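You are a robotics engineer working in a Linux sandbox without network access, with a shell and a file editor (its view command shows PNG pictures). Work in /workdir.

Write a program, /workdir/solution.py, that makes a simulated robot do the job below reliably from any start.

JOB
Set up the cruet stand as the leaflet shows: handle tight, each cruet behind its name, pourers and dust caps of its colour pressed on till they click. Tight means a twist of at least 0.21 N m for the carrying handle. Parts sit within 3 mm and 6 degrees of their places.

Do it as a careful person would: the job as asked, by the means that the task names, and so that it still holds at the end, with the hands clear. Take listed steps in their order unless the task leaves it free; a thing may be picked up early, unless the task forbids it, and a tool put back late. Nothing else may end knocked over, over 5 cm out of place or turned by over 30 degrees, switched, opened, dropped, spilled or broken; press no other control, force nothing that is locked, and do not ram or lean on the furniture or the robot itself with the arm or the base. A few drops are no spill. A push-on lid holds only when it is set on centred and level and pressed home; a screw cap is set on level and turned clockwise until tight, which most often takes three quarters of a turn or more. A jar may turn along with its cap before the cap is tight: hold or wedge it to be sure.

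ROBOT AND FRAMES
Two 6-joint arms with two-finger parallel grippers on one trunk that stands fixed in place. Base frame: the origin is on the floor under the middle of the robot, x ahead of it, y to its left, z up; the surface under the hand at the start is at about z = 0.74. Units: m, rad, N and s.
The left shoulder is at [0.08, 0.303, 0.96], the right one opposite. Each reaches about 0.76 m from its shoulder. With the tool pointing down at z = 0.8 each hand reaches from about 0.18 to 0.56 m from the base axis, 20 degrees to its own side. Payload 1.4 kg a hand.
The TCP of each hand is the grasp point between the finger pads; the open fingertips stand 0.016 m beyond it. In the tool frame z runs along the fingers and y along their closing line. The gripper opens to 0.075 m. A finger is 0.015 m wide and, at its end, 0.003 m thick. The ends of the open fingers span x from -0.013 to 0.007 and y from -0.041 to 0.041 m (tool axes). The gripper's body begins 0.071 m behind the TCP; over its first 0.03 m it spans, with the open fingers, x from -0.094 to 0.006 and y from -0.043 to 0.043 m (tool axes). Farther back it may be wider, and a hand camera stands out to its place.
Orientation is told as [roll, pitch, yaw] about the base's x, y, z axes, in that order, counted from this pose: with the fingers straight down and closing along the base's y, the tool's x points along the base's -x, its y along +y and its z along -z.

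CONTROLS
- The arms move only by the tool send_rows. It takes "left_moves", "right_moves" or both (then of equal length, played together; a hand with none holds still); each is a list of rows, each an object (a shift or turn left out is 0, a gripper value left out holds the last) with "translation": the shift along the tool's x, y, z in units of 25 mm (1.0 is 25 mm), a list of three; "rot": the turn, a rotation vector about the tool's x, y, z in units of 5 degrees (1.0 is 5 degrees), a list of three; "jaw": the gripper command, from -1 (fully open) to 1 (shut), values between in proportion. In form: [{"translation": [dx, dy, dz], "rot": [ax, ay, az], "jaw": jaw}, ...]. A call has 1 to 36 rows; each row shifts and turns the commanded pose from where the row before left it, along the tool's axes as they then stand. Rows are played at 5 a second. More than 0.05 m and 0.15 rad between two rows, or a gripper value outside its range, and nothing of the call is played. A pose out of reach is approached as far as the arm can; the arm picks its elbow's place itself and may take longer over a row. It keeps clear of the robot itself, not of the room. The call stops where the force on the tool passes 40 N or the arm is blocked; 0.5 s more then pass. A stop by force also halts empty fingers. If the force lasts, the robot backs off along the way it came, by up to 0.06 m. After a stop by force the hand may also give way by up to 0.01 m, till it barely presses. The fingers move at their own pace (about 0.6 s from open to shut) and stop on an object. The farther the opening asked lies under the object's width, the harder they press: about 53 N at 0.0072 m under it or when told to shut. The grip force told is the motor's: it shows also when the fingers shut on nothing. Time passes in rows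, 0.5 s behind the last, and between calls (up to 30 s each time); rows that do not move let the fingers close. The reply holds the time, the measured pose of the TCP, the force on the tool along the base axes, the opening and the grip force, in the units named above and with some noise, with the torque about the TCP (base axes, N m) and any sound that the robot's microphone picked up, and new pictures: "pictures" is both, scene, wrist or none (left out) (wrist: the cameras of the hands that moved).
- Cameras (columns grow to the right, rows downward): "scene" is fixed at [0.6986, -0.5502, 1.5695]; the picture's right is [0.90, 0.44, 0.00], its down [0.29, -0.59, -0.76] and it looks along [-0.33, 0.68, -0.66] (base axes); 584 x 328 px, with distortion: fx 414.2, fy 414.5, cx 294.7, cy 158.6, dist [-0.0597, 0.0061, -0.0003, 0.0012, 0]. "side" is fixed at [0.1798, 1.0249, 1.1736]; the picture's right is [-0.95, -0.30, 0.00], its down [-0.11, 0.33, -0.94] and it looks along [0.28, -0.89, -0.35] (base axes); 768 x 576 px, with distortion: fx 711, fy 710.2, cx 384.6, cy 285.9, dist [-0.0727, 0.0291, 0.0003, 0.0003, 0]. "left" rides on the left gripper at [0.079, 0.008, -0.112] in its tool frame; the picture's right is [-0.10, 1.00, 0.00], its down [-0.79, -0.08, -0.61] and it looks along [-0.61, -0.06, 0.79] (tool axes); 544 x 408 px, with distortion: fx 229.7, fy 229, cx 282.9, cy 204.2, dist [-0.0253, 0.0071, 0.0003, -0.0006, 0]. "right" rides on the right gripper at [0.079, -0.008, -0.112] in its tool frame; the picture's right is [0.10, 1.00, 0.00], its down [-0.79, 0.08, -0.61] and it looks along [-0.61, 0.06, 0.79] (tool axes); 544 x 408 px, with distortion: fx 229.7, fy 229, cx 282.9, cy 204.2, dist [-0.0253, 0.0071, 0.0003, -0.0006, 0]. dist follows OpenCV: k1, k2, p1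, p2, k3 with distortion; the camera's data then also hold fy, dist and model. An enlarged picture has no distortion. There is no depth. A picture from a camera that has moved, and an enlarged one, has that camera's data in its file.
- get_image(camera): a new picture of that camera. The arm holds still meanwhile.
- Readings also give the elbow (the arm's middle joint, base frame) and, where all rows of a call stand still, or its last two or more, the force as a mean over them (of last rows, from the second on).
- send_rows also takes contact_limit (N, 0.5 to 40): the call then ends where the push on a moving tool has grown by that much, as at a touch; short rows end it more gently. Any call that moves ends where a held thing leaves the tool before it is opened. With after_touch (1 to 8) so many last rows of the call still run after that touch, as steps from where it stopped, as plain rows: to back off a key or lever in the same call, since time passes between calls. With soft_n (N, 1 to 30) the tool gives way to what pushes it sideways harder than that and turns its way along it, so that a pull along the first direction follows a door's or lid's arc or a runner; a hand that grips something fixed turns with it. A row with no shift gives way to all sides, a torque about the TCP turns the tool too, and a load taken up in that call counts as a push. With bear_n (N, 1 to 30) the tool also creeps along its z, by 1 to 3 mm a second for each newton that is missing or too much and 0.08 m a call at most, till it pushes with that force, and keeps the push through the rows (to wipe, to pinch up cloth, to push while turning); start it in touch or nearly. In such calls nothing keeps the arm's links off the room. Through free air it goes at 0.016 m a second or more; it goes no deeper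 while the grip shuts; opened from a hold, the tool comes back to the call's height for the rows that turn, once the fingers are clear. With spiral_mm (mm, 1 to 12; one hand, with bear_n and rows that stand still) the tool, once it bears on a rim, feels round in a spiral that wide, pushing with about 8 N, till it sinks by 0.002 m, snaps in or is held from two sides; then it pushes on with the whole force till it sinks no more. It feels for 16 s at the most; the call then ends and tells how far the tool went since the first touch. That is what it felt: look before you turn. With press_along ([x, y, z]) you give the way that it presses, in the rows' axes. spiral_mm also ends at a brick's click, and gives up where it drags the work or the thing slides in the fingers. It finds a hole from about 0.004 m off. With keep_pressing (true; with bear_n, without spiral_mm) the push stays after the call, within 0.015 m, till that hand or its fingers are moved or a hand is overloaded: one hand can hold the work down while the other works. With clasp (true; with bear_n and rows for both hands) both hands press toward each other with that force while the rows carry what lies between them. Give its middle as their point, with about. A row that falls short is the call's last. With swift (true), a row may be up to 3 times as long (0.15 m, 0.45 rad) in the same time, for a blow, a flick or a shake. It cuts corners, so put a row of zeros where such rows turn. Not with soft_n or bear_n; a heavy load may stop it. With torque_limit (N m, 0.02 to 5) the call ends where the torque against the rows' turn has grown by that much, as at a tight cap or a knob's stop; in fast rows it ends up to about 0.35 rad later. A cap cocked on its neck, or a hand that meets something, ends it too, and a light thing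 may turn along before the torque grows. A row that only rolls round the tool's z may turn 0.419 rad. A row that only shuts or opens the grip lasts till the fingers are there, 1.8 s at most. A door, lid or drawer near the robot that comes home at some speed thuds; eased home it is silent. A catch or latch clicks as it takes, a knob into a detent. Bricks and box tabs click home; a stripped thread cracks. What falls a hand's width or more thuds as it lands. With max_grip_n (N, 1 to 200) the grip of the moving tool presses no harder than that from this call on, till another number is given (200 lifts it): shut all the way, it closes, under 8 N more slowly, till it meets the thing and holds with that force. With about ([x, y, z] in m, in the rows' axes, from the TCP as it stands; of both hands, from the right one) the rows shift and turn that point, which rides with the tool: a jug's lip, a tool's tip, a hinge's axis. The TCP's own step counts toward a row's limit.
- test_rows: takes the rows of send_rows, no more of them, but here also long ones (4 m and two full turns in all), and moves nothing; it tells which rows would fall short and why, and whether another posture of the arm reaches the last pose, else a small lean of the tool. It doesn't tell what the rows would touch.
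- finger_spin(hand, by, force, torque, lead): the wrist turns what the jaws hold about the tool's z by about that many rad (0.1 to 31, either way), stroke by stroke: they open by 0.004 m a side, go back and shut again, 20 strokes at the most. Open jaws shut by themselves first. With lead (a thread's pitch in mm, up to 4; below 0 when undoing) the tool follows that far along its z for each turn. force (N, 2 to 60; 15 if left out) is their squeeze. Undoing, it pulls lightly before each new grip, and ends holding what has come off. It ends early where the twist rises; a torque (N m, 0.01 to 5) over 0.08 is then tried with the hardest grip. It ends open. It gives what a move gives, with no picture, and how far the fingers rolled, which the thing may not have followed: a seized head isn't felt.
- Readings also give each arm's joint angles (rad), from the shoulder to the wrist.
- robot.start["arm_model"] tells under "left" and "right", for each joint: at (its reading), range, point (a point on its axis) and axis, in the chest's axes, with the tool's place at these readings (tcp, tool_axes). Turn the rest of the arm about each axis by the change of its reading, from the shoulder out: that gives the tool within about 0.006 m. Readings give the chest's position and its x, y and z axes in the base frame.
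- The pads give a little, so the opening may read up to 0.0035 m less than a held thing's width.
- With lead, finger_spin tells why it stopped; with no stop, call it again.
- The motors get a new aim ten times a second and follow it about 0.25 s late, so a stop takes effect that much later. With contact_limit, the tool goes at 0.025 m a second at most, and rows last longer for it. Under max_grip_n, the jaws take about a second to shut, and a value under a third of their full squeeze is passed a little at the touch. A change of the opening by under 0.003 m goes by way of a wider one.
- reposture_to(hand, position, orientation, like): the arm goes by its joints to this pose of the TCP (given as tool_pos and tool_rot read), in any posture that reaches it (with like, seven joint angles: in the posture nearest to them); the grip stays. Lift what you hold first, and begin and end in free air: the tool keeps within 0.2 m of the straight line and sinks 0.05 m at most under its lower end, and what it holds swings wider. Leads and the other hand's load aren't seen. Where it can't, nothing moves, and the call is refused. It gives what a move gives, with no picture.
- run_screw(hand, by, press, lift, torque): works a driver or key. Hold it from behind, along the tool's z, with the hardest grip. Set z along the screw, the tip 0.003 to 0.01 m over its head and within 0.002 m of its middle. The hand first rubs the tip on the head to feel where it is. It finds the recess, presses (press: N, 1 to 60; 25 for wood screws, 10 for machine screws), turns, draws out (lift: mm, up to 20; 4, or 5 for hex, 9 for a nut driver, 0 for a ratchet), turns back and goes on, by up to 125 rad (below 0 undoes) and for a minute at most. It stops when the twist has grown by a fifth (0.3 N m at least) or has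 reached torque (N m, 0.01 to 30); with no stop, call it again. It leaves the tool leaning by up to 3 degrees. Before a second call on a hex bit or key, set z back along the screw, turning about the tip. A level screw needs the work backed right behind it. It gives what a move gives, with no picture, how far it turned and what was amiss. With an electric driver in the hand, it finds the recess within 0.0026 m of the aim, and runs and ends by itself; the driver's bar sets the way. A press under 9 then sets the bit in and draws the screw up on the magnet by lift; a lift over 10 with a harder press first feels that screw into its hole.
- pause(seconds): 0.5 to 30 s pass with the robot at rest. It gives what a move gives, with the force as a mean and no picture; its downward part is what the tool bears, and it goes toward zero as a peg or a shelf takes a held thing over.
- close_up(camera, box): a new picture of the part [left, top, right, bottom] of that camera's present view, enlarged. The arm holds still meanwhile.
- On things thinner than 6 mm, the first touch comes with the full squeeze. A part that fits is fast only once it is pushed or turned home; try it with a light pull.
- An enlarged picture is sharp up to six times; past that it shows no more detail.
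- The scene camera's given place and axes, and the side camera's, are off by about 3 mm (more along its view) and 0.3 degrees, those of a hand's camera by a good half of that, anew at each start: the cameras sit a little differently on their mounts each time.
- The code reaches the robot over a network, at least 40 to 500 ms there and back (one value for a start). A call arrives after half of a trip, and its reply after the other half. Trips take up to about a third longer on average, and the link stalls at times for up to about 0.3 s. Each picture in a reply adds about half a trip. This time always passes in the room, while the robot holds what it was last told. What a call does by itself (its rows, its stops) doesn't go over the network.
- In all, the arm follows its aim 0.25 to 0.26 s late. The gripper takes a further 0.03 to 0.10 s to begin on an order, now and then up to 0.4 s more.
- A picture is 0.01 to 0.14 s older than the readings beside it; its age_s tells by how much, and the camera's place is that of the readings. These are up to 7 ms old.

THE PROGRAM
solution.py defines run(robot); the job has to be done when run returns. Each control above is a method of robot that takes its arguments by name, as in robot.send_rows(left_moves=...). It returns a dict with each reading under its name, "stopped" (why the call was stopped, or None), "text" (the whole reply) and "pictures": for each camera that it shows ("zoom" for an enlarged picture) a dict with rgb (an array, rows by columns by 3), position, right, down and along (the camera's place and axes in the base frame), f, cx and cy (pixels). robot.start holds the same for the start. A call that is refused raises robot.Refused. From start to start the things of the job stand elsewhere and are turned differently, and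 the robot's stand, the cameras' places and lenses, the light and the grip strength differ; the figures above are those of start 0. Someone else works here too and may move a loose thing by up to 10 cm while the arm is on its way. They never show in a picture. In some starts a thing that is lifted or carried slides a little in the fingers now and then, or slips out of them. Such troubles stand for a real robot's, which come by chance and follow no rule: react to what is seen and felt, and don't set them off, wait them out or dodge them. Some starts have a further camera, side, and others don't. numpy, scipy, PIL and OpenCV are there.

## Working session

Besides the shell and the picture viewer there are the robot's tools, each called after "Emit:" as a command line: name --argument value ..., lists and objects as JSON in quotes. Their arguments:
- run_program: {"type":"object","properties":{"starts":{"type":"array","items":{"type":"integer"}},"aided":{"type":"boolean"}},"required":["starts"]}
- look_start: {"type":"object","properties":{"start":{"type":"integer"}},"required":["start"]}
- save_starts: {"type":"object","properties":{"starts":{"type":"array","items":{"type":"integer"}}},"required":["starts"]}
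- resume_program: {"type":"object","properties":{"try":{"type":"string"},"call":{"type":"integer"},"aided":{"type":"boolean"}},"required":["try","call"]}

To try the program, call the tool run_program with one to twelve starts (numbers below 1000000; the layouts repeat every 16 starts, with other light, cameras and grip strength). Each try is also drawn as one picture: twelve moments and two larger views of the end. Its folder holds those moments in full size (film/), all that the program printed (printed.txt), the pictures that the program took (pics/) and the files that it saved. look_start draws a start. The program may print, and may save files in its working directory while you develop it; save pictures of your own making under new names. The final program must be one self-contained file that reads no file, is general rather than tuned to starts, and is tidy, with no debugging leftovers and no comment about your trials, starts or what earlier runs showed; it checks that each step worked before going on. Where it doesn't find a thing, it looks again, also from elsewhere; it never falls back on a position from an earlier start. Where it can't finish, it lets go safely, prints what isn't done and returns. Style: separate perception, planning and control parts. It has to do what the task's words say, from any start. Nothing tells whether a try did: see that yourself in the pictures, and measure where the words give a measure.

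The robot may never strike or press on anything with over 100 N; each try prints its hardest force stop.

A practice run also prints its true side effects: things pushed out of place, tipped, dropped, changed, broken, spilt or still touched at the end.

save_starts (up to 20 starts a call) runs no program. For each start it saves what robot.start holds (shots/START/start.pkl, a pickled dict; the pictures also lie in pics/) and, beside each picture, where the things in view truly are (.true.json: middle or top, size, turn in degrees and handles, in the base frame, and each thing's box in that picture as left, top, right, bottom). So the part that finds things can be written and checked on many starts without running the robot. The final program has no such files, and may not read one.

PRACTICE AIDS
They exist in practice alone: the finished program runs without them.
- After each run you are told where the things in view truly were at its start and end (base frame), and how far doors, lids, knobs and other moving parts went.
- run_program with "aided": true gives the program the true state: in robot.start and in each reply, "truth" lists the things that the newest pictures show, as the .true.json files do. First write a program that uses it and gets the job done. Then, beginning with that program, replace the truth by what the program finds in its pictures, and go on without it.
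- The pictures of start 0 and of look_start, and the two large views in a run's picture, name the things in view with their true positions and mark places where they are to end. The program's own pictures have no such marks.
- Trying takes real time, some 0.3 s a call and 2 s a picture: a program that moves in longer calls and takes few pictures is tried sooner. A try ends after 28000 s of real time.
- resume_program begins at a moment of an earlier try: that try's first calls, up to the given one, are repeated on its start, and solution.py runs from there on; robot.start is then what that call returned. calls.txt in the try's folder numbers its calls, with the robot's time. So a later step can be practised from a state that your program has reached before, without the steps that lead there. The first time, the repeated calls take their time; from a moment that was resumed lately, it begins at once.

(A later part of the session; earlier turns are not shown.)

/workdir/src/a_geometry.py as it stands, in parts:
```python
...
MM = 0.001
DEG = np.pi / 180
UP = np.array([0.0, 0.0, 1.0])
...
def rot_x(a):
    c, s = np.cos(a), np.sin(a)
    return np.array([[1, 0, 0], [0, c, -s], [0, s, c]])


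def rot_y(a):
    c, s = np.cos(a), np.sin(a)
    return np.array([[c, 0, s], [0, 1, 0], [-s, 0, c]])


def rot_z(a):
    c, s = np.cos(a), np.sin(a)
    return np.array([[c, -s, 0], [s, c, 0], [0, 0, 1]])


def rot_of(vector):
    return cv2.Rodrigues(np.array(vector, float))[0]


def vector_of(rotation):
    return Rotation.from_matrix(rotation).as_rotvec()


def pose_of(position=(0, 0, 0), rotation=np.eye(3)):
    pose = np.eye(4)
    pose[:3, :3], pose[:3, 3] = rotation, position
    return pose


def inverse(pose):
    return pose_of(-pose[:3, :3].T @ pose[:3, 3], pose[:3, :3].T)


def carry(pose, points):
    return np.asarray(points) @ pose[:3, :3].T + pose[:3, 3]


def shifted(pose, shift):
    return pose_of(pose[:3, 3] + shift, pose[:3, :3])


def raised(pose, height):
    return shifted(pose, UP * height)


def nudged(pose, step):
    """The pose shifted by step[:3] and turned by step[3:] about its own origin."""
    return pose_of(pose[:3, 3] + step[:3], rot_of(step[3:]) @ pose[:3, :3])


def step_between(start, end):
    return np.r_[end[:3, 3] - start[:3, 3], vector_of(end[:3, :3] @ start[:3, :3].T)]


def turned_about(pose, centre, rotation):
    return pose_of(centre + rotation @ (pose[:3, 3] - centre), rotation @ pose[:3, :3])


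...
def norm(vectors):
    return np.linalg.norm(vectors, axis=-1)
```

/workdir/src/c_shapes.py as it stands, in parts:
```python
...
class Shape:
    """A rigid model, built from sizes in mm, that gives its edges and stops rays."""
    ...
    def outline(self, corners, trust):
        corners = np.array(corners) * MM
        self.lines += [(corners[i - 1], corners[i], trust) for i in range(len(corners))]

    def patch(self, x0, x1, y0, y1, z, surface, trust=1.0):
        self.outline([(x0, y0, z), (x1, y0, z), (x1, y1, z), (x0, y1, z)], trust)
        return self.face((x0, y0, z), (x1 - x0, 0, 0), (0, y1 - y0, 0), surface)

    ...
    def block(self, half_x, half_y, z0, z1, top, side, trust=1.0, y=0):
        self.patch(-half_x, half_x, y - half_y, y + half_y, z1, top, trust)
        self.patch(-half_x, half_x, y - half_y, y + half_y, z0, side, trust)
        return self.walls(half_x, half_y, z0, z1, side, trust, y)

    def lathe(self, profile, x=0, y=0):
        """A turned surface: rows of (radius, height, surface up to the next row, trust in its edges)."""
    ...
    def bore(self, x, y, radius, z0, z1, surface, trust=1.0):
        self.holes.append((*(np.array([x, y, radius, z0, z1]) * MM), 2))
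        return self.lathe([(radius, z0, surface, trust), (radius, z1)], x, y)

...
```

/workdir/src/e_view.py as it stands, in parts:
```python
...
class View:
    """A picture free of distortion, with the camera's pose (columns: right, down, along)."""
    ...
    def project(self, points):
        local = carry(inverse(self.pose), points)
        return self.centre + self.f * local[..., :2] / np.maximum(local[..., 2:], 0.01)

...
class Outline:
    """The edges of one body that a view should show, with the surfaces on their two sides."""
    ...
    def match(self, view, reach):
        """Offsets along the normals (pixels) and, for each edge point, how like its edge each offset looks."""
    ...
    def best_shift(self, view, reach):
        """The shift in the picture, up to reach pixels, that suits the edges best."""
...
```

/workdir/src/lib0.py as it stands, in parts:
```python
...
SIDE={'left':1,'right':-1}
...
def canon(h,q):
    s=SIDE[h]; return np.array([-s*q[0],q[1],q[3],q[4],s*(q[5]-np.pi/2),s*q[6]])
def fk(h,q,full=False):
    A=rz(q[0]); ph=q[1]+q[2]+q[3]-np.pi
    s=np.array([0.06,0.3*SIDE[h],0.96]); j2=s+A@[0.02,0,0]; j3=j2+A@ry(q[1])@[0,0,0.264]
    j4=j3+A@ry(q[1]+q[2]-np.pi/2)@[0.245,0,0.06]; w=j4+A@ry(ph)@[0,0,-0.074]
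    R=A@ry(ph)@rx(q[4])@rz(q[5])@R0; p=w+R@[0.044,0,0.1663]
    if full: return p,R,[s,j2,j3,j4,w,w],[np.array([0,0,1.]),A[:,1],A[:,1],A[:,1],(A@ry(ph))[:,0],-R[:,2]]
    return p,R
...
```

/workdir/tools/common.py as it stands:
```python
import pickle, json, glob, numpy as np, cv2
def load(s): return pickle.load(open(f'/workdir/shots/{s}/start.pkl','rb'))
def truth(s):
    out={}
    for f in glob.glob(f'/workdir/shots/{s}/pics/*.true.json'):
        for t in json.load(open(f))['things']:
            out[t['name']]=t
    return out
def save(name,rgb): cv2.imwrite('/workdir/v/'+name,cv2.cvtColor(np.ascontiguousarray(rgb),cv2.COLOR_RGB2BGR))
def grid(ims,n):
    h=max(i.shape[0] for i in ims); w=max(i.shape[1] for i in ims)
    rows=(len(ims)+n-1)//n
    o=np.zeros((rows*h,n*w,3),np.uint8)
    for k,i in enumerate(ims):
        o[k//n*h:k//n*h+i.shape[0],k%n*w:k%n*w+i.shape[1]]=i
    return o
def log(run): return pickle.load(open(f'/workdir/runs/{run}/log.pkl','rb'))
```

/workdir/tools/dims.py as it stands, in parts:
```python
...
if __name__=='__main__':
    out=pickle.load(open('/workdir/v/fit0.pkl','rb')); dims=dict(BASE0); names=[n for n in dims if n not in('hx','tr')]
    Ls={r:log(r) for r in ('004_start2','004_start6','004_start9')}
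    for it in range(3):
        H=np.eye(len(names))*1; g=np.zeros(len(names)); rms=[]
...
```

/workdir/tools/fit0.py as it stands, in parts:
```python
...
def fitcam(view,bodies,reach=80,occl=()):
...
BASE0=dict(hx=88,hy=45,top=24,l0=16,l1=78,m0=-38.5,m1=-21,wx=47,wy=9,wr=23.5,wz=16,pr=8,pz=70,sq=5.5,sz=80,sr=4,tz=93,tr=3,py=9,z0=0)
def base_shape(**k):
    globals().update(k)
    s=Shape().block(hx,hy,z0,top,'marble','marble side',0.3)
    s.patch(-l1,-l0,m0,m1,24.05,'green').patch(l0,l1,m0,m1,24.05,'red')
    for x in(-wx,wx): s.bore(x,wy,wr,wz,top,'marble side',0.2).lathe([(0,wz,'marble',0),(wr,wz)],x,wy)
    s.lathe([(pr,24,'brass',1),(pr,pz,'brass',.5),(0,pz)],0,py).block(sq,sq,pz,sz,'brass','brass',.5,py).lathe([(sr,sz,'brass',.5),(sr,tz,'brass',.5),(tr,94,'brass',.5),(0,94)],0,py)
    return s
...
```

```bash
cd /workdir/tools && sed -i "s/^BASE0=.*/BASE0=dict(hx=87.8,hy=44.9,top=24,l0=16.1,l1=77.9,m0=-38.9,m1=-21.1,wx=47,wy=9,wr=23.1,wz=16,pr=7.85,pz=70.5,sq=5.1,sz=80,sr=3.8,tz=93,tr=3,py=9,z0=0.8,lz=24.6,ez=94)/; s/24\.05/lz/g; s/(tr,94,'brass',.5),(0,94)/(tr,ez,'brass',.5),(0,ez)/" fit0.py && sed -i "s/not in('hx','tr')/not in('wx','top')/; s/v\/fit0.pkl/v\/fit1.pkl/; s/range(3)/range(4)/" dims.py && python3 dims.py | tail -1
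cat > err2.py <<'E'
from fit0 import *
import sys; sys.path.insert(0,'../src'); import lib0
from scipy.optimize import least_squares
np.set_printoptions(precision=2,suppress=True,linewidth=220)
out=pickle.load(open('/workdir/v/fit1.pkl','rb'))
for run in ('004_start2','004_start6','004_start9'):
  L=log(run)
  for h in ('left','right'):
    rows=[]
    for (r_,i),(hh,T0,T1,good,B) in out.items():
        if r_!=run or hh!=h: continue
        rd=L[i-1][2]; q=lib0.canon(h,rd[h+'_joint angles']); qp=lib0.canon(h,[x for x in L[:i-1] if x[0]=='send_rows'][-1][2][h+'_joint angles'])
        rows.append(dict(T0=T0,T1=T1,q=q,sg=np.sign(q-qp)))
    G=dict(yaw=(1,.5),xy=(2,.4),mt=(3,2),mr=(3,.2),dq=(6,4),sg=(6,.2),base=(3,10),tau=(5,.3),gain=(6,.5),basr=(2,.5))
    def model(x,use):
        P={};k=0
        for n,(d,s) in G.items():
            P[n]=x[k:k+d]*s if n in use else np.zeros(d); k+=d*(n in use)
        res=[]
        for r in rows:
            p,R,O,A=lib0.fk(h,r['q'],True); F=pose_of(p,R)
            coms=[(O[1]+O[2])/2,(O[2]+O[3])/2,O[4],p-R[:,2]*.11-R[:,0]*.035]; ms=[1.2,1.0,.6,.9]
            tau=np.array([sum(m*np.cross(cm-O[j],[0,0,-9.81])@A[j] for k,(cm,m) in enumerate(zip(coms,ms)) if k>=[0,0,1,2,3,3][j]) for j in range(6)]) if 'tau' in use else np.zeros(6)
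            F2=pose_of(*lib0.fk(h,r['q']+(P['dq']+P['sg']*r['sg']+np.r_[0,P['tau']]*tau+P['gain']*r['q'])*DEG))
            T=shifted(F2,P['base']*MM)@pose_of(P['mt']*MM)@inverse(F)@r['T0']@pose_of(rotation=rot_of(P['mr']*DEG))
            T=turned_about(T,O[0],rot_of(np.r_[P['basr'],0]*DEG))
            T1=shifted(turned_about(r['T1'],B[:3,3],rot_z(P['yaw'][0]*DEG)),np.r_[P['xy'],0]*MM)
            e=step_between(T,T1); e[:3]+=np.cross(e[3:],B[:3,3]-T[:3,3]); res.append(e/np.r_[[MM]*3,[DEG]*3])
        return np.array(res),P
    for extra in ([],['base'],['base','sg'],['base','sg','tau']):
        use=['yaw','xy','mt','mr','dq']+extra; n=sum(G[u][0] for u in use)
        s=least_squares(lambda x:np.r_[(model(x,use)[0]/np.r_[[.5]*3,[.1]*3]).ravel(),x],np.zeros(n),max_nfev=6); res,P=model(s.x,use)
        print(run[4:],h[0],np.sqrt((res**2).mean(0)),*[f'{u}{P[u]}' for u in use if u not in('yaw','xy','mr')])
E
python3 err2.py
```

```text
0.16524991245114964 {'hx': 87.82, 'hy': 44.92, 'top': 24.0, 'l0': 16.15, 'l1': 77.95, 'm0': -38.88, 'm1': -21.06, 'wx': 47.0, 'wy': 9.0, 'wr': 23.07, 'wz': 15.75, 'pr': 7.78, 'pz': 71.09, 'sq': 5.01, 'sz': 80.26, 'sr': 3.78, 'tz': 92.7, 'tr': 2.85, 'py': 9.15, 'z0': 1.09, 'lz': 24.73, 'ez': 94.68}
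start2 l [0.86 1.16 1.89 0.15 0.16 0.16] mt[ 1.98  0.21 -2.9 ] dq[-1.26 -0.7   0.65 -3.56  0.4   1.2 ]
start2 l [0.7  1.21 0.66 0.11 0.09 0.16] mt[-0.09  0.46 -4.23] dq[-0.1   0.29 -0.57 -3.51  0.45  1.14] base[-18.12  -0.6   -0.9 ]
start2 l [0.48 0.48 0.6  0.09 0.07 0.1 ] mt[ 0.49  0.43 -4.78] dq[-0.11  0.53 -0.72 -3.61  0.47  1.14] base[-18.68  -0.54  -0.41] sg[-0.17 -0.02 -0.08 -0.09 -0.05 -0.04]
start2 l [0.47 0.4  0.58 0.07 0.07 0.09] mt[ 0.76  0.45 -3.52] dq[-0.13 -0.18 -0.08 -3.56  0.46  1.16] base[-17.44  -1.09  -0.23] sg[-0.16 -0.03 -0.07 -0.08 -0.05 -0.03] tau[ 0.04 -0.07  0.27  0.62  0.  ]
start2 r [0.76 0.84 0.92 0.13 0.11 0.13] mt[-1.59  0.3   1.56] dq[-0.06 -0.18  0.79 -0.78  0.66  0.99]
start2 r [0.76 0.84 0.92 0.13 0.11 0.13] mt[-1.54  0.32  1.71] dq[ 0.06 -0.18  0.84 -0.83  0.66  0.98] base[ 0.79 -0.77  0.38]
start2 r [0.56 0.6  0.86 0.13 0.11 0.13] mt[-1.17  0.42  1.73] dq[ 0.17  0.38  0.33 -0.88  0.65  0.85] base[-0.   -2.8   1.93] sg[-0.1  -0.03  0.01 -0.02 -0.   -0.05]
start2 r [0.54 0.55 0.78 0.12 0.09 0.14] mt[-1.04  0.32  2.38] dq[ 0.17 -0.34 -1.13 -0.85  0.61  0.85] base[ 0.29 -2.35  2.11] sg[-0.09 -0.05  0.    0.   -0.01 -0.06] tau[ 0.06  0.3  -0.05 -0.16 -0.01]
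start6 l [0.91 1.41 0.59 0.16 0.12 0.14] mt[ 1.34  0.48 -4.11] dq[-0.97 -0.18  0.74  0.11  3.49  1.36]
start6 l [0.77 1.26 0.75 0.16 0.13 0.14] mt[ 1.77  0.59 -4.71] dq[-1.04 -0.49  0.68  0.52  3.48  1.35] base[ 4.05 -1.63 -2.77]
start6 l [0.44 0.73 0.59 0.16 0.12 0.09] mt[ 2.33  0.69 -5.56] dq[-1.01 -0.22  0.43  0.49  3.51  1.33] base[ 3.33 -1.61 -2.91] sg[-0.19 -0.   -0.02 -0.02 -0.04 -0.07]
start6 l [0.37 0.56 0.42 0.13 0.13 0.08] mt[ 2.73  1.01 -3.25] dq[-1.08 -1.77  0.73  0.54  3.57  1.4 ] base[ 5.48 -2.61 -2.27] sg[-0.17 -0.08 -0.04 -0.04 -0.04 -0.05] tau[0.11 0.03 0.5  0.36 0.  ]
start6 r [0.63 0.69 0.53 0.05 0.06 0.12] mt[-0.32 -0.95  1.26] dq[-0.14 -0.5   0.78 -0.59  0.07 -1.81]
start6 r [0.64 0.66 0.48 0.05 0.05 0.12] mt[-1.24 -0.99 -0.68] dq[-0.1  -0.34  0.47 -0.48  0.07 -1.8 ] base[-0.9  -1.43 -2.31]
start6 r [0.21 0.18 0.32 0.05 0.04 0.06] mt[-0.54 -0.78 -1.39] dq[-0.08  0.3   0.36 -0.99  0.06 -1.85] base[-1.78 -2.95  1.33] sg[-0.14 -0.06 -0.04 -0.01 -0.05 -0.05]
start6 r [0.19 0.17 0.27 0.05 0.04 0.06] mt[-0.33 -0.84 -0.5 ] dq[-0.07 -0.2  -0.2  -0.85  0.04 -1.86] base[-1.38 -2.48  1.08] sg[-0.14 -0.05 -0.03  0.   -0.05 -0.05] tau[ 0.03  0.11  0.04  0.14 -0.  ]
start9 l [0.71 1.21 0.79 0.14 0.08 0.15] mt[ 0.02  1.33 -4.  ] dq[-0.23  0.36  0.08  0.13 -0.29 -5.4 ]
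start9 l [0.66 1.1  0.85 0.14 0.08 0.15] mt[ 0.49  1.32 -3.52] dq[ 0.27  0.08  0.41  0.1  -0.29 -5.39] base[ 0.86 -4.9   0.23]
start9 l [0.38 0.58 0.77 0.12 0.07 0.09] mt[ 0.68  1.33 -4.38] dq[ 0.24  0.33  0.2   0.09 -0.27 -5.37] base[ 0.26 -4.53  0.05] sg[-0.15  0.   -0.01 -0.   -0.09 -0.06]
start9 l [0.39 0.4  0.71 0.11 0.07 0.09] mt[ 1.14  1.27 -2.99] dq[ 0.26 -0.84 -0.42  0.41 -0.26 -5.38] base[ 1.8  -5.38 -1.09] sg[-0.14 -0.04 -0.03 -0.01 -0.09 -0.06] tau[ 0.08  0.13  0.32  0.28 -0.  ]
start9 r [2.2  1.53 1.86 0.24 0.29 0.15] mt[-0.36  0.87 -1.29] dq[-0.58  2.01 -2.23  4.05 -0.64  2.45]
start9 r [2.07 1.37 1.81 0.24 0.29 0.15] mt[-0.66  0.53 -4.13] dq[-0.05  0.69 -2.45  5.62 -0.65  2.47] base[  9.09   1.98 -13.41]
start9 r [1.64 1.31 1.77 0.23 0.29 0.12] mt[-0.58  0.8  -6.05] dq[ 0.    1.13 -2.38  5.09 -0.61  2.42] base[  8.47   0.44 -11.71] sg[-0.16 -0.02  0.    0.04 -0.03 -0.  ]
start9 r [1.55 1.26 1.67 0.21 0.25 0.11] mt[ 0.68  0.89 -0.9 ] dq[ 0.17 -1.35 -1.62  4.74 -0.63  2.2 ] base[12.08  2.1  -9.39] sg[-0.14  0.04  0.05  0.13 -0.05 -0.  ] tau[ 0.14  0.08  0.95  0.23 -0.  ]
```

```bash
cd /workdir/tools && sed -i "s/^BASE0=.*/BASE0=dict(hx=87.82,hy=44.9,top=24,l0=16.15,l1=77.95,m0=-38.88,m1=-21.06,wx=47,wy=9,wr=23.07,wz=15.8,pr=7.8,pz=71,sq=5.0,sz=80.3,sr=3.8,tz=92.8,tr=2.9,py=9.1,z0=1.1,lz=24.7,ez=94.6)/" fit0.py && cat > fl.py <<'E'
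from fit0 import *
out=pickle.load(open('/workdir/v/fit1.pkl','rb')); sh=base_shape(**BASE0)
for run in ('004_start2','004_start6','004_start9'):
  L=log(run)
  for h in ('left','right'):
    H=np.zeros((4,4)); g=np.zeros(4); p0=L[0][2]['pictures'][h]; fs=[]
    for (r_,i),(hh,T0,T1,good,B) in out.items():
        if r_!=run or hh!=h: continue
        v=View(L[i][2]['pictures']['zoom']); v.pose=T1; F=fitcam(v,[(sh,B)],reach=0); o=F['O'][0]; u=o.pixels-v.centre
        D=np.c_[(u*o.normal).sum(1)/100,o.normal*v.f/230,u[:,1]*o.normal[:,1]/100]; J,w,r=F['J'],F['w'],F['r']
        D=D-J@np.linalg.solve((J.T*w)@J,(J.T*w)@D); H+=(D.T*w)@D; g+=(D.T*w)@r; fs.append(np.linalg.solve((D.T*w)@D+np.eye(4)*.1,(D.T*w)@r))
    print(run,h,np.linalg.solve(H,g),np.sqrt(np.diag(np.linalg.inv(H)))*.3, np.std(fs,0))
E
python3 fl.py
```

```text
004_start2 left [-0.27 -0.25 -0.39  0.02] [0.11 0.08 0.31 0.05] [0.07 0.23 0.24 0.1 ]
004_start2 right [ 0.19 -0.34  0.24 -0.  ] [0.1  0.08 0.31 0.05] [0.31 0.4  0.42 0.13]
004_start6 left [ 0.31 -0.2   0.88 -0.07] [0.12 0.09 0.29 0.05] [0.36 0.28 0.41 0.22]
004_start6 right [-0.18 -0.4  -0.39  0.03] [0.1  0.08 0.29 0.05] [0.47 0.23 0.51 0.07]
004_start9 left [ 0.34 -0.09  1.15 -0.16] [0.11 0.08 0.3  0.05] [0.22 0.3  0.24 0.15]
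004_start9 right [ 0.3  -0.27  0.82 -0.06] [0.11 0.09 0.3  0.05] [0.17 0.22 0.21 0.08]
```

```bash
cd /workdir/tools && cat > err3.py <<'E'
from fit0 import *
import sys; sys.path.insert(0,'../src'); import lib0
from scipy.optimize import least_squares
np.set_printoptions(precision=2,suppress=True,linewidth=220)
out=pickle.load(open('/workdir/v/fit1.pkl','rb'))
def chain(h,q,E):
    T=pose_of([0.06,0.3*lib0.SIDE[h],0.96]); e=lambda k:nudged(np.eye(4),E[k])
    T=T@e(0)@pose_of(rotation=rot_z(q[0]))@pose_of([.02,0,0])@e(1)@pose_of(rotation=rot_y(q[1]))@pose_of([0,0,.264])@e(2)@pose_of(rotation=rot_y(q[2]-np.pi/2))@pose_of([.245,0,.06])@e(3)@pose_of(rotation=rot_y(q[3]-np.pi/2))@pose_of([0,0,-.074])@e(4)@pose_of(rotation=rot_x(q[4]))@e(5)@pose_of(rotation=rot_z(q[5])@lib0.R0)@pose_of([.044,0,.1663])@e(6)
    return T
for run,h in (('004_start9','right'),('004_start2','left'),('004_start6','left')):
    L=log(run); rows=[]
    for (r_,i),(hh,T0,T1,good,B) in out.items():
        if r_!=run or hh!=h: continue
        rd=L[i-1][2]; q=lib0.canon(h,rd[h+'_joint angles']); qp=lib0.canon(h,[x for x in L[:i-1] if x[0]=='send_rows'][-1][2][h+'_joint angles'])
        rows.append(dict(T0=T0,T1=T1,q=q,sg=np.sign(q-qp),rel=inverse(chain(h,q,np.zeros((7,6))))@T0))
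    S=np.tile(np.r_[[.3*MM]*3,[.05*DEG]*3],(7,1)); S[0,:3]=15*MM; S[6,:3]=3*MM; S[6,3:]=.2*DEG
    for k,j in enumerate((5,4,4,4,3,5)): S[k,j]=(4 if k>2 else .7)*DEG
    def res(x,S):
        o=[]
        for r in rows:
            T=chain(h,r['q']+r['sg']*x[42:48]*.15*DEG,x[:42].reshape(7,6)*S)@r['rel']; T1=turned_about(r['T1'],B[:3,3],rot_z(x[48]*.3*DEG))
            e=step_between(T,T1); e[:3]+=np.cross(e[3:],B[:3,3]-T[:3,3]); o.append(e/np.r_[[MM]*3,[DEG]*3])
        return np.array(o)
    for name,k in [('none',None)]+[(f'link{k}',k) for k in range(7)]+[('all',slice(0,7))]:
        S2=S.copy()
        if k is not None: S2[k]=np.maximum(S2[k],np.r_[[10*MM]*3,[3*DEG]*3])
        s=least_squares(lambda x:np.r_[(res(x,S2)/np.r_[[.5]*3,[.1]*3]).ravel(),x],np.zeros(49),max_nfev=5,method='lm' if 0 else 'trf',x_scale=10)
        E=s.x[:42].reshape(7,6)*S2/np.r_[[MM]*3,[DEG]*3]
        print(run,h,name,round(2*s.cost),np.sqrt((res(s.x,S2)**2).mean(0)),E[k] if isinstance(k,int) else '')
    print(E)
    if run=='004_start9':
        for r,e in zip(rows,res(s.x,S2)): print(r['q'],e) if abs(e[3:]).max()>.25 else 0
E
python3 err3.py
```

```text
004_start9 right none 1067 [1.58 1.29 1.68 0.23 0.29 0.08] 
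004_start9 right link0 1023 [1.54 1.27 1.69 0.23 0.29 0.06] [ 10.81   0.26 -14.12  -0.11  -0.95   0.06]
004_start9 right link1 1018 [1.48 1.27 1.69 0.23 0.29 0.06] [-7.08 -4.03 -3.93 -0.98  1.35  0.14]
004_start9 right link2 1025 [1.53 1.3  1.62 0.22 0.3  0.08] [ 3.37 -2.77  4.23  0.05 -2.37 -0.49]
004_start9 right link3 1023 [1.52 1.31 1.64 0.24 0.28 0.07] [-6.6  -3.26  9.01 -0.34  3.32 -0.16]
004_start9 right link4 937 [1.45 1.18 1.56 0.24 0.28 0.08] [-6.87 -8.15 10.98 -0.59  1.17 -1.14]
004_start9 right link5 1005 [1.56 1.3  1.55 0.23 0.28 0.09] [-6.06  1.75  8.67 -0.15 -0.34  2.43]
004_start9 right link6 1060 [1.56 1.31 1.68 0.23 0.29 0.08] [-0.8   0.27 -7.68 -0.1   0.19 -0.92]
004_start9 right all 853 [1.42 1.15 1.49 0.23 0.27 0.05] 
[[  6.26   5.94 -16.29   0.86  -0.63   0.21]
 [  5.81  -3.65  -7.31  -1.12   1.02   0.32]
 [  4.25  -3.54   2.85   0.15  -0.74  -0.1 ]
 [ -4.55  -3.53   5.56   0.09   3.24  -0.11]
 [ -3.11  -3.53   8.19  -0.07   1.46  -1.4 ]
 [ -3.23   3.22   1.6   -0.04  -0.12   2.3 ]
 [ -0.06   0.13  -1.61  -0.37   0.19  -1.3 ]]
[0.69 0.77 0.85 1.47 0.22 1.33] [ 0.88  1.03  0.68  0.29 -0.14  0.  ]
[ 0.74  0.58  1.21  1.15 -0.14 -0.56] [ 1.07  0.75  0.33  0.25 -0.27 -0.04]
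[ 0.74  0.91  0.59  1.38 -0.1  -0.37] [-5.61 -4.57 -6.08 -0.98  1.12 -0.05]
[ 0.65  0.67  1.07  1.36 -0.04 -0.94] [ 1.28  0.63  0.36  0.1  -0.43  0.  ]
004_start2 left none 110 [0.4  0.33 0.46 0.08 0.06 0.06] 
004_start2 left link0 74 [0.39 0.28 0.3  0.07 0.06 0.05] [-18.29  -1.93  -1.32   0.39  -0.42   0.17]
004_start2 left link1 94 [0.37 0.26 0.49 0.08 0.07 0.05] [-3.08 -1.63 -0.06  0.41  0.68  0.22]
004_start2 left link2 103 [0.39 0.29 0.48 0.07 0.06 0.06] [ 2.57 -1.76 -0.57 -0.1   0.01  0.06]
004_start2 left link3 95 [0.37 0.28 0.48 0.08 0.06 0.05] [-2.3  -2.97  1.76  0.23 -4.06  0.03]
004_start2 left link4 102 [0.37 0.29 0.47 0.08 0.06 0.06] [-0.46 -1.39  0.33  0.31 -1.45  0.2 ]
004_start2 left link5 96 [0.37 0.26 0.45 0.08 0.07 0.05] [-1.96 -1.64  5.3   0.11 -0.24  1.07]
004_start2 left link6 102 [0.4  0.32 0.46 0.08 0.06 0.06] [ 1.13  0.06 -5.15  0.1   0.48 -0.4 ]
004_start2 left all 52 [0.35 0.23 0.3  0.07 0.06 0.03] 
[[-16.56  -2.69  -0.2    0.4   -0.29   0.05]
 [ -0.58  -0.18  -0.04  -0.13   0.29   0.06]
 [  2.    -0.18  -1.09  -0.    -0.54   0.16]
 [ -0.54  -0.19  -1.82   0.14  -2.12   0.04]
 [  0.1   -0.19  -0.16  -0.02  -1.18   0.03]
 [  0.1   -0.67   3.37  -0.01  -0.23   0.65]
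 [  0.78   0.16  -3.37   0.15   0.48  -0.38]]
004_start6 left none 172 [0.33 0.49 0.41 0.13 0.11 0.07] 
004_start6 left link0 94 [0.31 0.36 0.24 0.09 0.1  0.06] [ 3.   -1.33 -4.67 -0.1  -1.14 -0.87]
004_start6 left link1 142 [0.31 0.35 0.39 0.14 0.11 0.06] [-5.46 -1.15 -0.99  0.26  0.29 -0.86]
004_start6 left link2 162 [0.36 0.48 0.43 0.12 0.12 0.07] [ 0.12 -1.93 -0.18 -0.11  0.29  0.25]
004_start6 left link3 148 [0.31 0.4  0.41 0.14 0.11 0.07] [-2.65 -2.59 -1.45  0.12  0.74 -0.11]
004_start6 left link4 156 [0.35 0.4  0.43 0.13 0.11 0.07] [-3.89 -0.72  1.59  3.43 -0.23  0.23]
004_start6 left link5 148 [0.34 0.39 0.43 0.14 0.11 0.06] [-3.85 -0.42  7.02  1.23 -0.37  1.28]
004_start6 left link6 168 [0.33 0.49 0.41 0.13 0.11 0.07] [ 2.12  0.36 -6.77 -0.04  0.   -0.46]
004_start6 left all 75 [0.3  0.3  0.2  0.1  0.1  0.05] 
[[ 4.34 -1.74 -2.48 -0.12 -1.04 -0.42]
 [-1.75 -0.06 -1.14  0.18  0.87 -0.42]
 [ 1.36 -0.08 -0.14 -0.01  0.3  -0.05]
 [-0.02 -0.08 -0.1  -0.05  0.47 -0.08]
 [-0.82 -0.08 -0.6   2.    0.17  0.06]
 [-0.82  0.31  3.84  1.13 -0.3   0.79]
 [ 1.66  0.29 -3.84 -0.04  0.1  -0.46]]
```

```bash
cd /workdir
cat > src/b_arm.py <<'E'


# ======================================================================================
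# Arm kinematics, in the frame of the arm's root; both arms share these angles:
# azimuth, shoulder, elbow, wrist pitch, wrist yaw, roll
# ======================================================================================

TOOL_DOWN = np.diag([-1.0, 1.0, -1.0])
SHOULDER_OUT, UPPER_ARM, FOREARM, WRIST_DROP = 0.02, 0.264, np.array([0.245, 0, 0.06]), 0.074
WRIST_TO_TCP = np.array([0.044, 0, 0.1663])
JOINT_LOW = np.array([-2.5, -1.5, 0.3, -1.536, -1.45, -2.059])
JOINT_HIGH = np.array([2.5, 2.0, 2.9, 1.536, 1.45, 2.059])


def tool_rotation(azimuth, tilt):
    """Fingers tilted from straight down toward the azimuth, closing level and across it."""
    return rot_z(azimuth) @ rot_y(-tilt) @ TOOL_DOWN


def arm_chain(q):
    """The tool's pose, and a point on and the direction of each joint's axis."""
    plane = rot_z(q[0])
    shoulder = plane[:, 0] * SHOULDER_OUT
    elbow = shoulder + plane @ rot_y(q[1])[:, 2] * UPPER_ARM
    forearm_end = elbow + plane @ rot_y(q[1] + q[2] - np.pi / 2) @ FOREARM
    link = plane @ rot_y(q[1] + q[2] + q[3] - np.pi)
    wrist = forearm_end - link[:, 2] * WRIST_DROP
    rotation = link @ rot_x(q[4]) @ rot_z(q[5]) @ TOOL_DOWN
    points = np.array([np.zeros(3), shoulder, elbow, forearm_end, wrist, wrist])
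    axes = np.array([UP, plane[:, 1], plane[:, 1], plane[:, 1], link[:, 0], -rotation[:, 2]])
    return pose_of(wrist + rotation @ WRIST_TO_TCP, rotation), points, axes


def arm_angles(pose):
    """Joint angles (elbow up) for a tool pose; out of reach, the elbow's falls below its range."""
    x, y, z = pose[:3, 3] - pose[:3, :3] @ WRIST_TO_TCP
    azimuth = np.arctan2(y, x)
    wrist = rot_z(-azimuth) @ pose[:3, :3] @ TOOL_DOWN
    pitch = np.arctan2(wrist[0, 2], wrist[2, 2])
    out = np.hypot(x, y) - SHOULDER_OUT + WRIST_DROP * np.sin(pitch)
    up = z + WRIST_DROP * np.cos(pitch)
    forearm = norm(FOREARM)
    cosine = (out ** 2 + up ** 2 - UPPER_ARM ** 2 - forearm ** 2) / (2 * UPPER_ARM * forearm)
    bend = np.arccos(np.clip(cosine, -1, 1))
    shoulder = np.arctan2(out, up) - np.arctan2(forearm * np.sin(bend), UPPER_ARM + forearm * np.cos(bend))
    elbow = bend + np.arctan2(FOREARM[2], FOREARM[0])
    return np.array([azimuth, shoulder, elbow, pitch + np.pi - shoulder - elbow,
                     -np.arcsin(np.clip(wrist[1, 2], -1, 1)), np.arctan2(wrist[1, 0], wrist[1, 1])])


def joint_margin(q):
    return min((q - JOINT_LOW).min(), (JOINT_HIGH - q).min())
E
cat > src/f_belief.py <<'E'


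# ======================================================================================
# Perception: one Kalman filter over a tree of frames (arms, cameras, parts)
# ======================================================================================

def spread(shift, turn):
    """Covariance of a pose from standard deviations in mm and degrees."""
    return np.diag(np.r_[np.broadcast_to(shift, 3) * MM, np.broadcast_to(turn, 3) * DEG] ** 2)


def cross_matrix(v):
    return np.array([[0, -v[2], v[1]], [v[2], 0, -v[0]], [-v[1], v[0], 0]])


class Frame:
    """Something whose pose in its parent's frame is estimated."""

    def __init__(self, belief, parent, local, covariance, shape=None):
        self.belief, self.parent, self.local, self.shape = belief, parent, local, shape
        self.block = belief.add(self, covariance)

    @property
    def parent_pose(self):
        return np.eye(4) if self.parent is None else self.parent.pose

    @property
    def pose(self):
        return self.parent_pose @ self.local

    @property
    def position(self):
        return self.pose[:3, 3]

    def attach(self, parent, local, covariance):
        self.parent, self.local = parent, local
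        self.belief.fade(self.block, 0.0, covariance)

    def loosen(self, covariance):
        self.belief.fade(self.block, 1.0, covariance)

    def save(self):
        return self.local

    def restore(self, saved, step):
        self.local = nudged(saved, step)

    def own_twists(self):
        axes = self.parent_pose[:3, :3]
        return np.block([[axes, cross_matrix(self.position) @ axes], [np.zeros((3, 3)), axes]])

    def twists(self):
        """How the frame moves (velocity at the origin, turn) with each number of the filter's state."""
        total = np.zeros((6, len(self.belief.covariance))) if self.parent is None else self.parent.twists()
        total[:, self.block] += self.own_twists()
        return total


class Joints(Frame):
    """An arm's joints: each truly stands at its reading plus a lasting offset plus its gear's play."""

    OFFSET = np.array([0.6, 0.8, 0.8, 3.5, 3.5, 3.5]) * DEG
    DRIFT = np.array([0.03, 0.06, 0.06, 0.08, 0.05, 0.04]) * DEG
    BACKLASH = np.array([0.15, 0.04, 0.04, 0.03, 0.05, 0.055]) * DEG
    SCATTER = np.array([0.06, 0.04, 0.04, 0.06, 0.05, 0.05]) * DEG

    def __init__(self, belief, parent, reading):
        self.reading, self.slack, self.error = reading, np.zeros(6), np.zeros(12)
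        super().__init__(belief, parent, None, np.diag(np.r_[self.OFFSET, self.SCATTER + self.BACKLASH] ** 2))
        self.restore(self.error, 0)

    @property
    def offset(self):
        return self.error[:6] + self.error[6:] + self.slack

    def read(self, reading):
        change, self.reading = reading - self.reading, reading
        self.slack = np.clip(self.slack - change, -self.BACKLASH, self.BACKLASH)
        kept = np.r_[np.ones(6), np.exp(-np.abs(change) / (0.3 * DEG))]
        drift = self.DRIFT ** 2 * np.abs(change[:5]).sum()
        self.belief.fade(self.block, kept, np.diag(np.r_[drift, self.SCATTER ** 2 * (1 - kept[6:] ** 2)]))
        self.restore(self.error * kept, 0)

    def save(self):
        return self.error

    def restore(self, saved, step):
        self.error = saved + step
        self.local, self.points, self.axes = arm_chain(self.reading + self.offset)

    def own_twists(self):
        points, axes = carry(self.parent_pose, self.points), self.axes @ self.parent_pose[:3, :3].T
        return np.tile(np.c_[np.cross(points, axes), axes].T, 2)


class Belief:
    """The frames with their joint covariance; pictures correct them."""

    def __init__(self):
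        self.frames, self.covariance = [], np.zeros((0, 0))

    def add(self, frame, covariance):
        size = len(self.covariance)
        self.frames.append(frame)
        self.covariance = np.pad(self.covariance, (0, len(covariance)))
        self.covariance[size:, size:] = covariance
        return slice(size, len(self.covariance))

    def fade(self, block, kept, added):
        self.covariance[block, :] *= np.reshape(kept, (-1, 1))
        self.covariance[:, block] *= kept
        self.covariance[block, block] += added

    def doubt(self, frame, other, point):
        """Covariance of a point's place on one frame as seen from another."""
        moves = np.c_[np.eye(3), -cross_matrix(point)] @ (frame.twists() - other.twists())
        return moves @ self.covariance @ moves.T

    def save(self):
        return [frame.save() for frame in self.frames], self.covariance.copy()

    def restore(self, saved, step=None):
        states, self.covariance = saved[0], saved[1].copy()
        for frame, state in zip(self.frames, states):
            frame.restore(state, np.zeros(frame.block.stop - frame.block.start) if step is None else step[frame.block])


class EdgeSet:
    """One body's outline in a view with the edges found near it, linear in the body's twist."""

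    def __init__(self, view, camera, body, scenery, covariance, limit):
        self.body = body
        self.outline = outline = Outline(view, body.shape, body.pose, scenery)
        self.moves = body.twists() - camera.twists()
        points = carry(body.pose, outline.local)
        self.depth = carry(inverse(view.pose), points)[:, 2]
        self.slopes = self.gradient(view, points, outline.normal)
        doubt = self.moves @ covariance @ self.moves.T
        self.doubt = np.sqrt(np.einsum('ni,ij,nj->n', self.slopes, doubt, self.slopes).max(initial=0))
        self.reach = float(np.clip(3 * self.doubt + 4, 0, limit))
        self.noise = np.hypot(0.3, 0.08 * MM * view.f / self.depth) * np.sqrt(max(4.0, len(outline) / 15))
        if len(outline):
            self.offsets, self.scores = outline.match(view, self.reach)

    @staticmethod
    def gradient(view, points, normals):
        local = carry(inverse(view.pose), points)
        push = np.c_[normals, -(normals * local[:, :2]).sum(axis=1) / local[:, 2]] * (view.f / local[:, 2:])
        push = push @ view.pose[:3, :3].T
        return np.c_[push, np.cross(points, push)]

    def equations(self, step, narrowing):
        """Normal equations for a further step, from the edge that suits each point best."""
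        expected = self.slopes @ (self.moves @ step)
        width = max(self.reach * narrowing, 0.8)
        pick = (self.scores * np.exp(-0.5 * ((self.offsets - expected[:, None]) / (1.5 * width)) ** 2)).argmax(axis=1)
        found, self.score = (values[np.arange(len(pick)), pick] for values in (self.offsets, self.scores))
        self.misfit = found - expected
        self.weight = self.outline.trust * np.minimum(self.score / 0.3, 1) / (1 + (self.misfit / width) ** 2) ** 2
        weighted = self.slopes.T * (self.weight / self.noise ** 2)
        return self.moves.T @ (weighted @ self.slopes) @ self.moves, self.moves.T @ (weighted @ found)

    def quality(self, view):
        """The share of the outline that was found where the fit puts it."""
        close = np.abs(self.misfit) < np.maximum(1.3, 0.4 * MM * view.f / self.depth)
        return float(self.outline.trust @ (close * np.minimum(self.score / 0.15, 1)) / self.outline.trust.sum())


def fit_view(belief, view, camera, bodies, scenery=()):
    """Corrects the belief so that the bodies' edges meet the picture's.

    scenery holds the frames that may hide them. Gives, for each body that shows, how well it fits."""
    saved = belief.save()
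    prior, size = saved[1], len(saved[1])
    step, covariance = np.zeros(size), prior

    def edge_set(body, limit):
        view.pose = camera.pose
        others = [(frame.shape, frame.pose) for frame in dict.fromkeys([*bodies, *scenery]) if frame is not body]
        return EdgeSet(view, camera, body, others, covariance, limit)

    def solve(information, pull):
        posterior = np.linalg.solve(np.eye(size) + prior @ information, prior)
        return posterior @ (pull + information @ step), (posterior + posterior.T) / 2

    for body in bodies:
        edges = edge_set(body, 4)
        if len(edges.outline) >= 12 and edges.doubt > 4:
            shift = edges.outline.best_shift(view, min(3.5 * edges.doubt, 0.2 * view.f))
            middle = np.tile(carry(body.pose, edges.outline.local).mean(axis=0), (2, 1))
            rows = EdgeSet.gradient(view, middle, np.eye(2)) @ edges.moves
            gain = covariance @ rows.T @ np.linalg.inv(rows @ covariance @ rows.T + 4 * np.eye(2))
            step, covariance = step + gain @ shift, covariance - gain @ rows @ covariance
            belief.restore(saved, step)
    sets = []
    for limit in (24, 12, 6, 4):
        sets = [edges for edges in (edge_set(body, limit) for body in bodies) if len(edges.outline) >= 8]
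        if not sets:
            belief.restore(saved)
            return {}
        new_step = step
        for narrowing in (0.6, 0.45, 0.33, 0.25, 0.2):
            terms = [edges.equations(new_step - step, narrowing) for edges in sets]
            new_step, posterior = solve(*(sum(column) for column in zip(*terms)))
        step = new_step
        belief.restore(saved, step)
    belief.covariance = posterior
    view.pose, view.edge_sets = camera.pose, sets
    return {edges.body: edges.quality(view) for edges in sets}
E
cat > src/d_parts.py <<'E'


TABLE_Z = 0.74
WELL_X, WELL_FLOOR = 47, 16
SHOULDER_Z, STUD_TOP = 71, 94


def base_shape():
    """Origin: on the table under the post. The names lie toward -y, the green one toward -x."""
    shape = Shape().block(87.82, 44.9, 1.1, 24, 'marble', 'marble side', 0.3, y=-9.1)
    for sign, colour in ((-1, 'green'), (1, 'red')):
        shape.patch(*sorted((sign * 16.15, sign * 77.95)), -47.98, -30.16, 24.7, colour)
        shape.bore(sign * WELL_X, 0, 23.07, WELL_FLOOR, 24, 'marble side', 0.15)
        shape.lathe([(0, WELL_FLOOR, 'marble', 0), (23.07, WELL_FLOOR)], sign * WELL_X)
    shape.lathe([(7.8, 24, 'brass', 1), (7.8, SHOULDER_Z, 'brass', 0.5), (0, SHOULDER_Z)])
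    shape.block(5, 5, SHOULDER_Z, 80.3, 'brass', 'brass', 0.5)
    return shape.lathe([(3.8, 80.3, 'brass', 0.5), (3.8, 92.8, 'brass', 0.5), (2.9, 94.6, 'brass', 0.5), (0, 94.6)])
E
cat > src/dev.py <<'E'


# ---------------------------------------------------------------- development harness
import pickle, time, os, sys, traceback
np.set_printoptions(precision=2,suppress=True,linewidth=220)
class Rec:
    def __init__(s,robot): s.r=robot; s.log=[('start',{},robot.start)]; s.last=robot.start; s.Refused=robot.Refused; s.start=robot.start; s.truth={}; s.note(robot.start)
    def note(s,r):
        for t in r.get('truth') or []: s.truth[t['name']]=t
    def __getattr__(s,n):
        def f(**k):
            r=getattr(s.r,n)(**k); s.log.append((n,k,r)); s.note(r)
            if 'left_tool_pos' in r: s.last=r
            return r
        return f
    def dump(s): pickle.dump(s.log,open('log.pkl','wb'))
DBG=None
def dbg(*a):
    if DBG: print(f'[{len(RB.log)-1}]',*a,file=DBG,flush=True)
def harness(main):
    def run(robot):
        global DBG,RB
        RB=Rec(robot); DBG=open('dbg.txt','w'); os.makedirs('fit',exist_ok=True)
        try: main(RB)
        finally: RB.dump()
    return run
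def overlay(view,sets):
    im=view.rgb.astype(np.uint8).copy()
    for e in sets:
        for p,m,s in zip(e.outline.pixels,e.misfit,e.score):
            cv2.circle(im,(int(p[0]*16),int(p[1]*16)),14,(0,255,255) if abs(m)<1.5 and s>.1 else (255,0,255),-1,cv2.LINE_AA,4)
    return im
def save_fit(view,tag=''):
    if DBG: cv2.imwrite(f'fit/{len(RB.log)-1:04d}{tag}.jpg',overlay(view,getattr(view,'edge_sets',[]))[:,:,::-1])
E
cat > src/h_hand0.py <<'E'


class Hand:
    def __init__(self, robot, belief, name):
        self.robot, self.name, self.belief = robot, name, belief
        start = robot.start
        side = 1 if name == 'left' else -1
        self.root_as_read = pose_of((0.06, 0.3 * side, 0.96))
        self.root = Frame(belief, None, self.root_as_read, spread(10, (0.4, 0.4, 0.01)))
        self.as_read = self.pose_in(start)
        self.joints = Joints(belief, self.root, arm_angles(inverse(self.root_as_read) @ self.as_read))
        self.tool = Frame(belief, self.joints, np.eye(4), spread((1, 1, 2.5), 0.05))
        self.lens = View(start['pictures'][name])
        self.mount_as_read = inverse(self.as_read) @ self.lens.pose
        self.camera = Frame(belief, self.tool, self.mount_as_read, spread(2, 0.2))
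        self.reply = start

    def pose_in(self, reply):
        rotation = Rotation.from_euler('xyz', reply[self.name + '_tool_rot']).as_matrix() @ TOOL_DOWN
        return pose_of(reply[self.name + '_tool_pos'], rotation)

    def read(self, as_read):
        self.as_read = as_read
        self.joints.read(arm_angles(inverse(self.root_as_read) @ as_read))

    def angles_for(self, pose):
        return arm_angles(inverse(self.root.pose) @ pose @ inverse(self.tool.local)) - self.joints.offset

    def as_read_for(self, pose):
        return self.root_as_read @ arm_chain(self.angles_for(pose))[0]

    def send(self, rows, **options):
        self.reply = self.robot.send_rows(**{self.name + '_moves': rows}, **options)
        self.read(self.pose_in(self.reply))
        return self.reply

    def move(self, target, speed=0.025, **options):
        start = self.tool.pose
        step = step_between(start, target)
        count = int(max(1, np.ceil(norm(step[:3]) / speed), np.ceil(norm(step[3:]) / 0.12)))
        path = [self.as_read] + [self.as_read_for(nudged(start, step * (k + 1) / count)) for k in range(count)]
        rows = []
        for here, there in zip(path, path[1:]):
            relative = inverse(here) @ there
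            rows.append({'translation': list(relative[:3, 3] / 0.025), 'rot': list(vector_of(relative[:3, :3]) / (5 * DEG))})
        for k in range(0, len(rows), 36):
            self.send(rows[k:k + 36], **options)
        return self.reply

    def settle(self, target, tolerance=0.6 * MM, tries=8):
        for k in range(tries):
            self.move(target)
            if norm(self.tool.position - target[:3, 3]) < tolerance:
                break
        return k + 1

    def jaw(self, width, **options):
        return self.send([{'jaw': float(np.clip(1 - 2 * width / 0.075, -1, 1))}], **options)

    def picture(self, points, margin=6):
        self.lens.pose = self.camera.pose
        pixels = self.lens.project(points)
        low = np.clip(pixels.min(axis=0) - margin, 0, self.lens.size - 60)
        high = np.clip(pixels.max(axis=0) + margin, low + 60, self.lens.size)
        reply = self.robot.close_up(camera=self.name, box=[int(v) for v in (*low, *high)])
        view = View(reply['pictures']['zoom'], self.lens.cast)
        self.read(view.pose @ inverse(self.mount_as_read))
        view.pose = self.camera.pose
        return view
E
cat > src/exp2.py <<'E'
def boxpts(c,s): return np.array(c)+np.array([[i,j,k] for i in(-.5,.5) for j in(-.5,.5) for k in(-.5,.5)])*s
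def fixed_zoom(rb,cam,pts):
    v=View(rb.start['pictures'][cam]); u=v.project(pts)-v.centre; r2=((u/v.f)**2).sum(1,keepdims=True); u=u*(1+rb.start['pictures'][cam]['dist'][0]*r2)+v.centre
    lo=np.clip(u.min(0),0,v.size-30); hi=np.clip(u.max(0),lo+30,v.size)
    return rb.close_up(camera=cam,box=[int(x) for x in(*lo,*hi)])
def main(rb):
    T=dict(rb.truth); bel=Belief(); H={n:Hand(rb,bel,n) for n in('left','right')}; meta={}
    t=T['marble base']; B=pose_of([*t['centre'][:2],.74],rot_z(t['yaw']*DEG))@pose_of([0,.0091,0])
    base=Frame(bel,None,B,spread((.4,.4,.01),(.01,.01,.4)),base_shape()); c=B[:3,3]
    def tag(what,h): meta[len(rb.log)-1]=(what,h.name,h.camera.pose,h.tool.pose,h.reply[h.name+'_gripper_width'],base.pose); pickle.dump(meta,open('meta.pkl','wb'))
    def lookbase(h):
        pre=h.tool.pose; v=h.picture(carry(base.pose,boxpts([0,-.009,.04],[.19,.1,.08])),12); q=fit_view(bel,v,h.camera,[base]); save_fit(v)
        d=step_between(pre,h.tool.pose); dbg(h.name,'base',list(q.values()),d[:3]/MM,d[3:]/DEG,h.joints.offset/DEG); tag('base',h)
    def campose(h,target,az,tilt,dist,up=0.35):
        R=tool_rotation(az,tilt); Rc=R@h.mount_as_read[:3,:3]; d=Rc@[0,-up,1]; C=np.array(target)-d/norm(d)*dist
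        return pose_of(C-R@h.mount_as_read[:3,3],R)
    def safe(h,P):
        if joint_margin(h.angles_for(P))<0.02: dbg('skip',h.angles_for(P)); return False
        h.move(P); return True
    L,R=H['left'],H['right']
    L.move(pose_of([.25,.45,.98],tool_rotation(0,0)))
    for h in (R,L):
        a0=np.arctan2(c[1]-h.root.position[1],c[0]-.06)
        h.move(pose_of([.3,h.root.position[1]/3,.98],tool_rotation(0,0)))
        for da,tl,ds in ((0,.1,.3),(.8,.3,.27),(-.8,.1,.3),(0,.4,.27)):
            if safe(h,campose(h,c,a0+da,tl,ds,.45)): lookbase(h)
        if h is R:
            P=h.tool.pose; side=rot_z(a0)[:,1]
            for k in [3]+[-1]*7+[1]*6:
                P=shifted(P,side*k*MM); h.move(shifted(h.tool.pose,side*k*MM*1.3)); lookbase(h)
            h.move(pose_of([.33,-.2,.95],tool_rotation(0,0)))
            for az in (0,.8,1.57,-.8,-1.57):
                if safe(h,pose_of([.33,-.2,.88],tool_rotation(az,0))):
                    fixed_zoom(rb,'side',boxpts([.33,-.2,1.0],[.25,.25,.3])); tag('gripper',h)
                    fixed_zoom(rb,'side',boxpts([.33,-.2,.91],[.12,.12,.11])); tag('gripper',h)
            h.move(pose_of([.33,-.25,.85],tool_rotation(0,0)))
            for w in (.075,.05,.03,.015,0):
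                h.jaw(w); h.send([{}]); h.picture(carry(h.tool.pose,boxpts([0,0,-.01],[.02,.09,.05]))); tag('fingers',h)
            rb.get_image(camera='right'); tag('fingersfull',h)
            h.jaw(.075)
            for name,w,z in (('green dust cap',.035,.756),('green pourer',.045,.782),('carrying handle',.05,.855)):
                p=np.r_[T[name]['centre'][:2],z]; az=np.arctan2(p[1]+.3,p[0]-.06)*.3; G=pose_of(p,tool_rotation(az,.5))
                h.move(pose_of([*h.tool.position[:2],.94],h.tool.pose[:3,:3])); h.move(pose_of([p[0]-.05,p[1],.94],G[:3,:3])); h.jaw(.075)
                h.move(shifted(G,[-.03,0,.05])); h.picture(boxpts(T[name]['centre'],np.array(T[name]['size'])+.01)); tag(name,h)
                h.jaw(w); h.settle(raised(G,.03),2*MM); n=h.settle(G); dbg('settle',n,(h.tool.position-p)/MM)
                h.picture(boxpts(T[name]['centre'],np.array(T[name]['size'])+.01)); tag(name,h)
                r=h.jaw(0); dbg(name,r['right_gripper_width'],r['right_finger_force'],r['right_force'])
                h.move(raised(G,.06)); h.picture(boxpts(np.array(T[name]['centre'])+[0,0,.06],np.array(T[name]['size'])+.01)); tag(name+' held',h)
                fixed_zoom(rb,'side',boxpts(np.array(T[name]['centre'])+[0,0,.06],np.array(T[name]['size'])+.03)); tag(name+' held side',h); dbg(rb.truth[name])
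                h.move(pose_of([.45,-.25,.96],G[:3,:3]))
                if safe(h,pose_of([.42,-.27,.97],tool_rotation(-.2,1.4))) and safe(h,pose_of([.42,-.27,.97],tool_rotation(.6,1.4))):
                    dz=z-T[name]['foot_top_z'][0]; rel=inverse(G)@np.r_[p-[0,0,dz*.8],1]
                    fixed_zoom(rb,'scene',boxpts(carry(h.tool.pose,rel[:3]),[.08]*3)); tag(name+' under',h)
                    fixed_zoom(rb,'side',boxpts(carry(h.tool.pose,rel[:3]),[.08]*3)); tag(name+' under',h)
                h.move(pose_of([.45,-.25,.96],G[:3,:3]))
                h.move(raised(G,.06)); h.settle(raised(G,.035)); h.settle(raised(G,.015)); h.settle(raised(G,.001),tries=3); h.jaw(w); h.move(raised(G,.08))
            h.move(pose_of([.3,-.3,.96],tool_rotation(0,0))); h.move(pose_of([.25,-.45,.97],tool_rotation(0,0)))
        else:
            for name in ('walnut guard','oil cruet','vinegar cruet'):
                p=np.array(T[name]['centre']); a0=np.arctan2(p[1]-.3,p[0]-.06); g='guard' in name
                for da,tl,ds in ((0,0,.27),(.6,.3,.26),(-.6,.3,.26)) if g else ((0,.15,.26),(.3,.5,.25),(-.3,.8,.24)):
                    if safe(h,campose(h,p,a0+da,tl,ds,.35)): h.picture(carry(pose_of(p,rot_z(T[name]['yaw']*DEG)),boxpts([0,0,0],T[name]['size']))); tag(name,h)
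run=harness(main)
E
cat src/a_geometry.py src/b_arm.py src/c_shapes.py src/d_parts.py src/e_view.py src/f_belief.py src/h_hand0.py src/dev.py src/exp2.py > solution.py; python3 -c "import solution"
```

```text
(no output)
```

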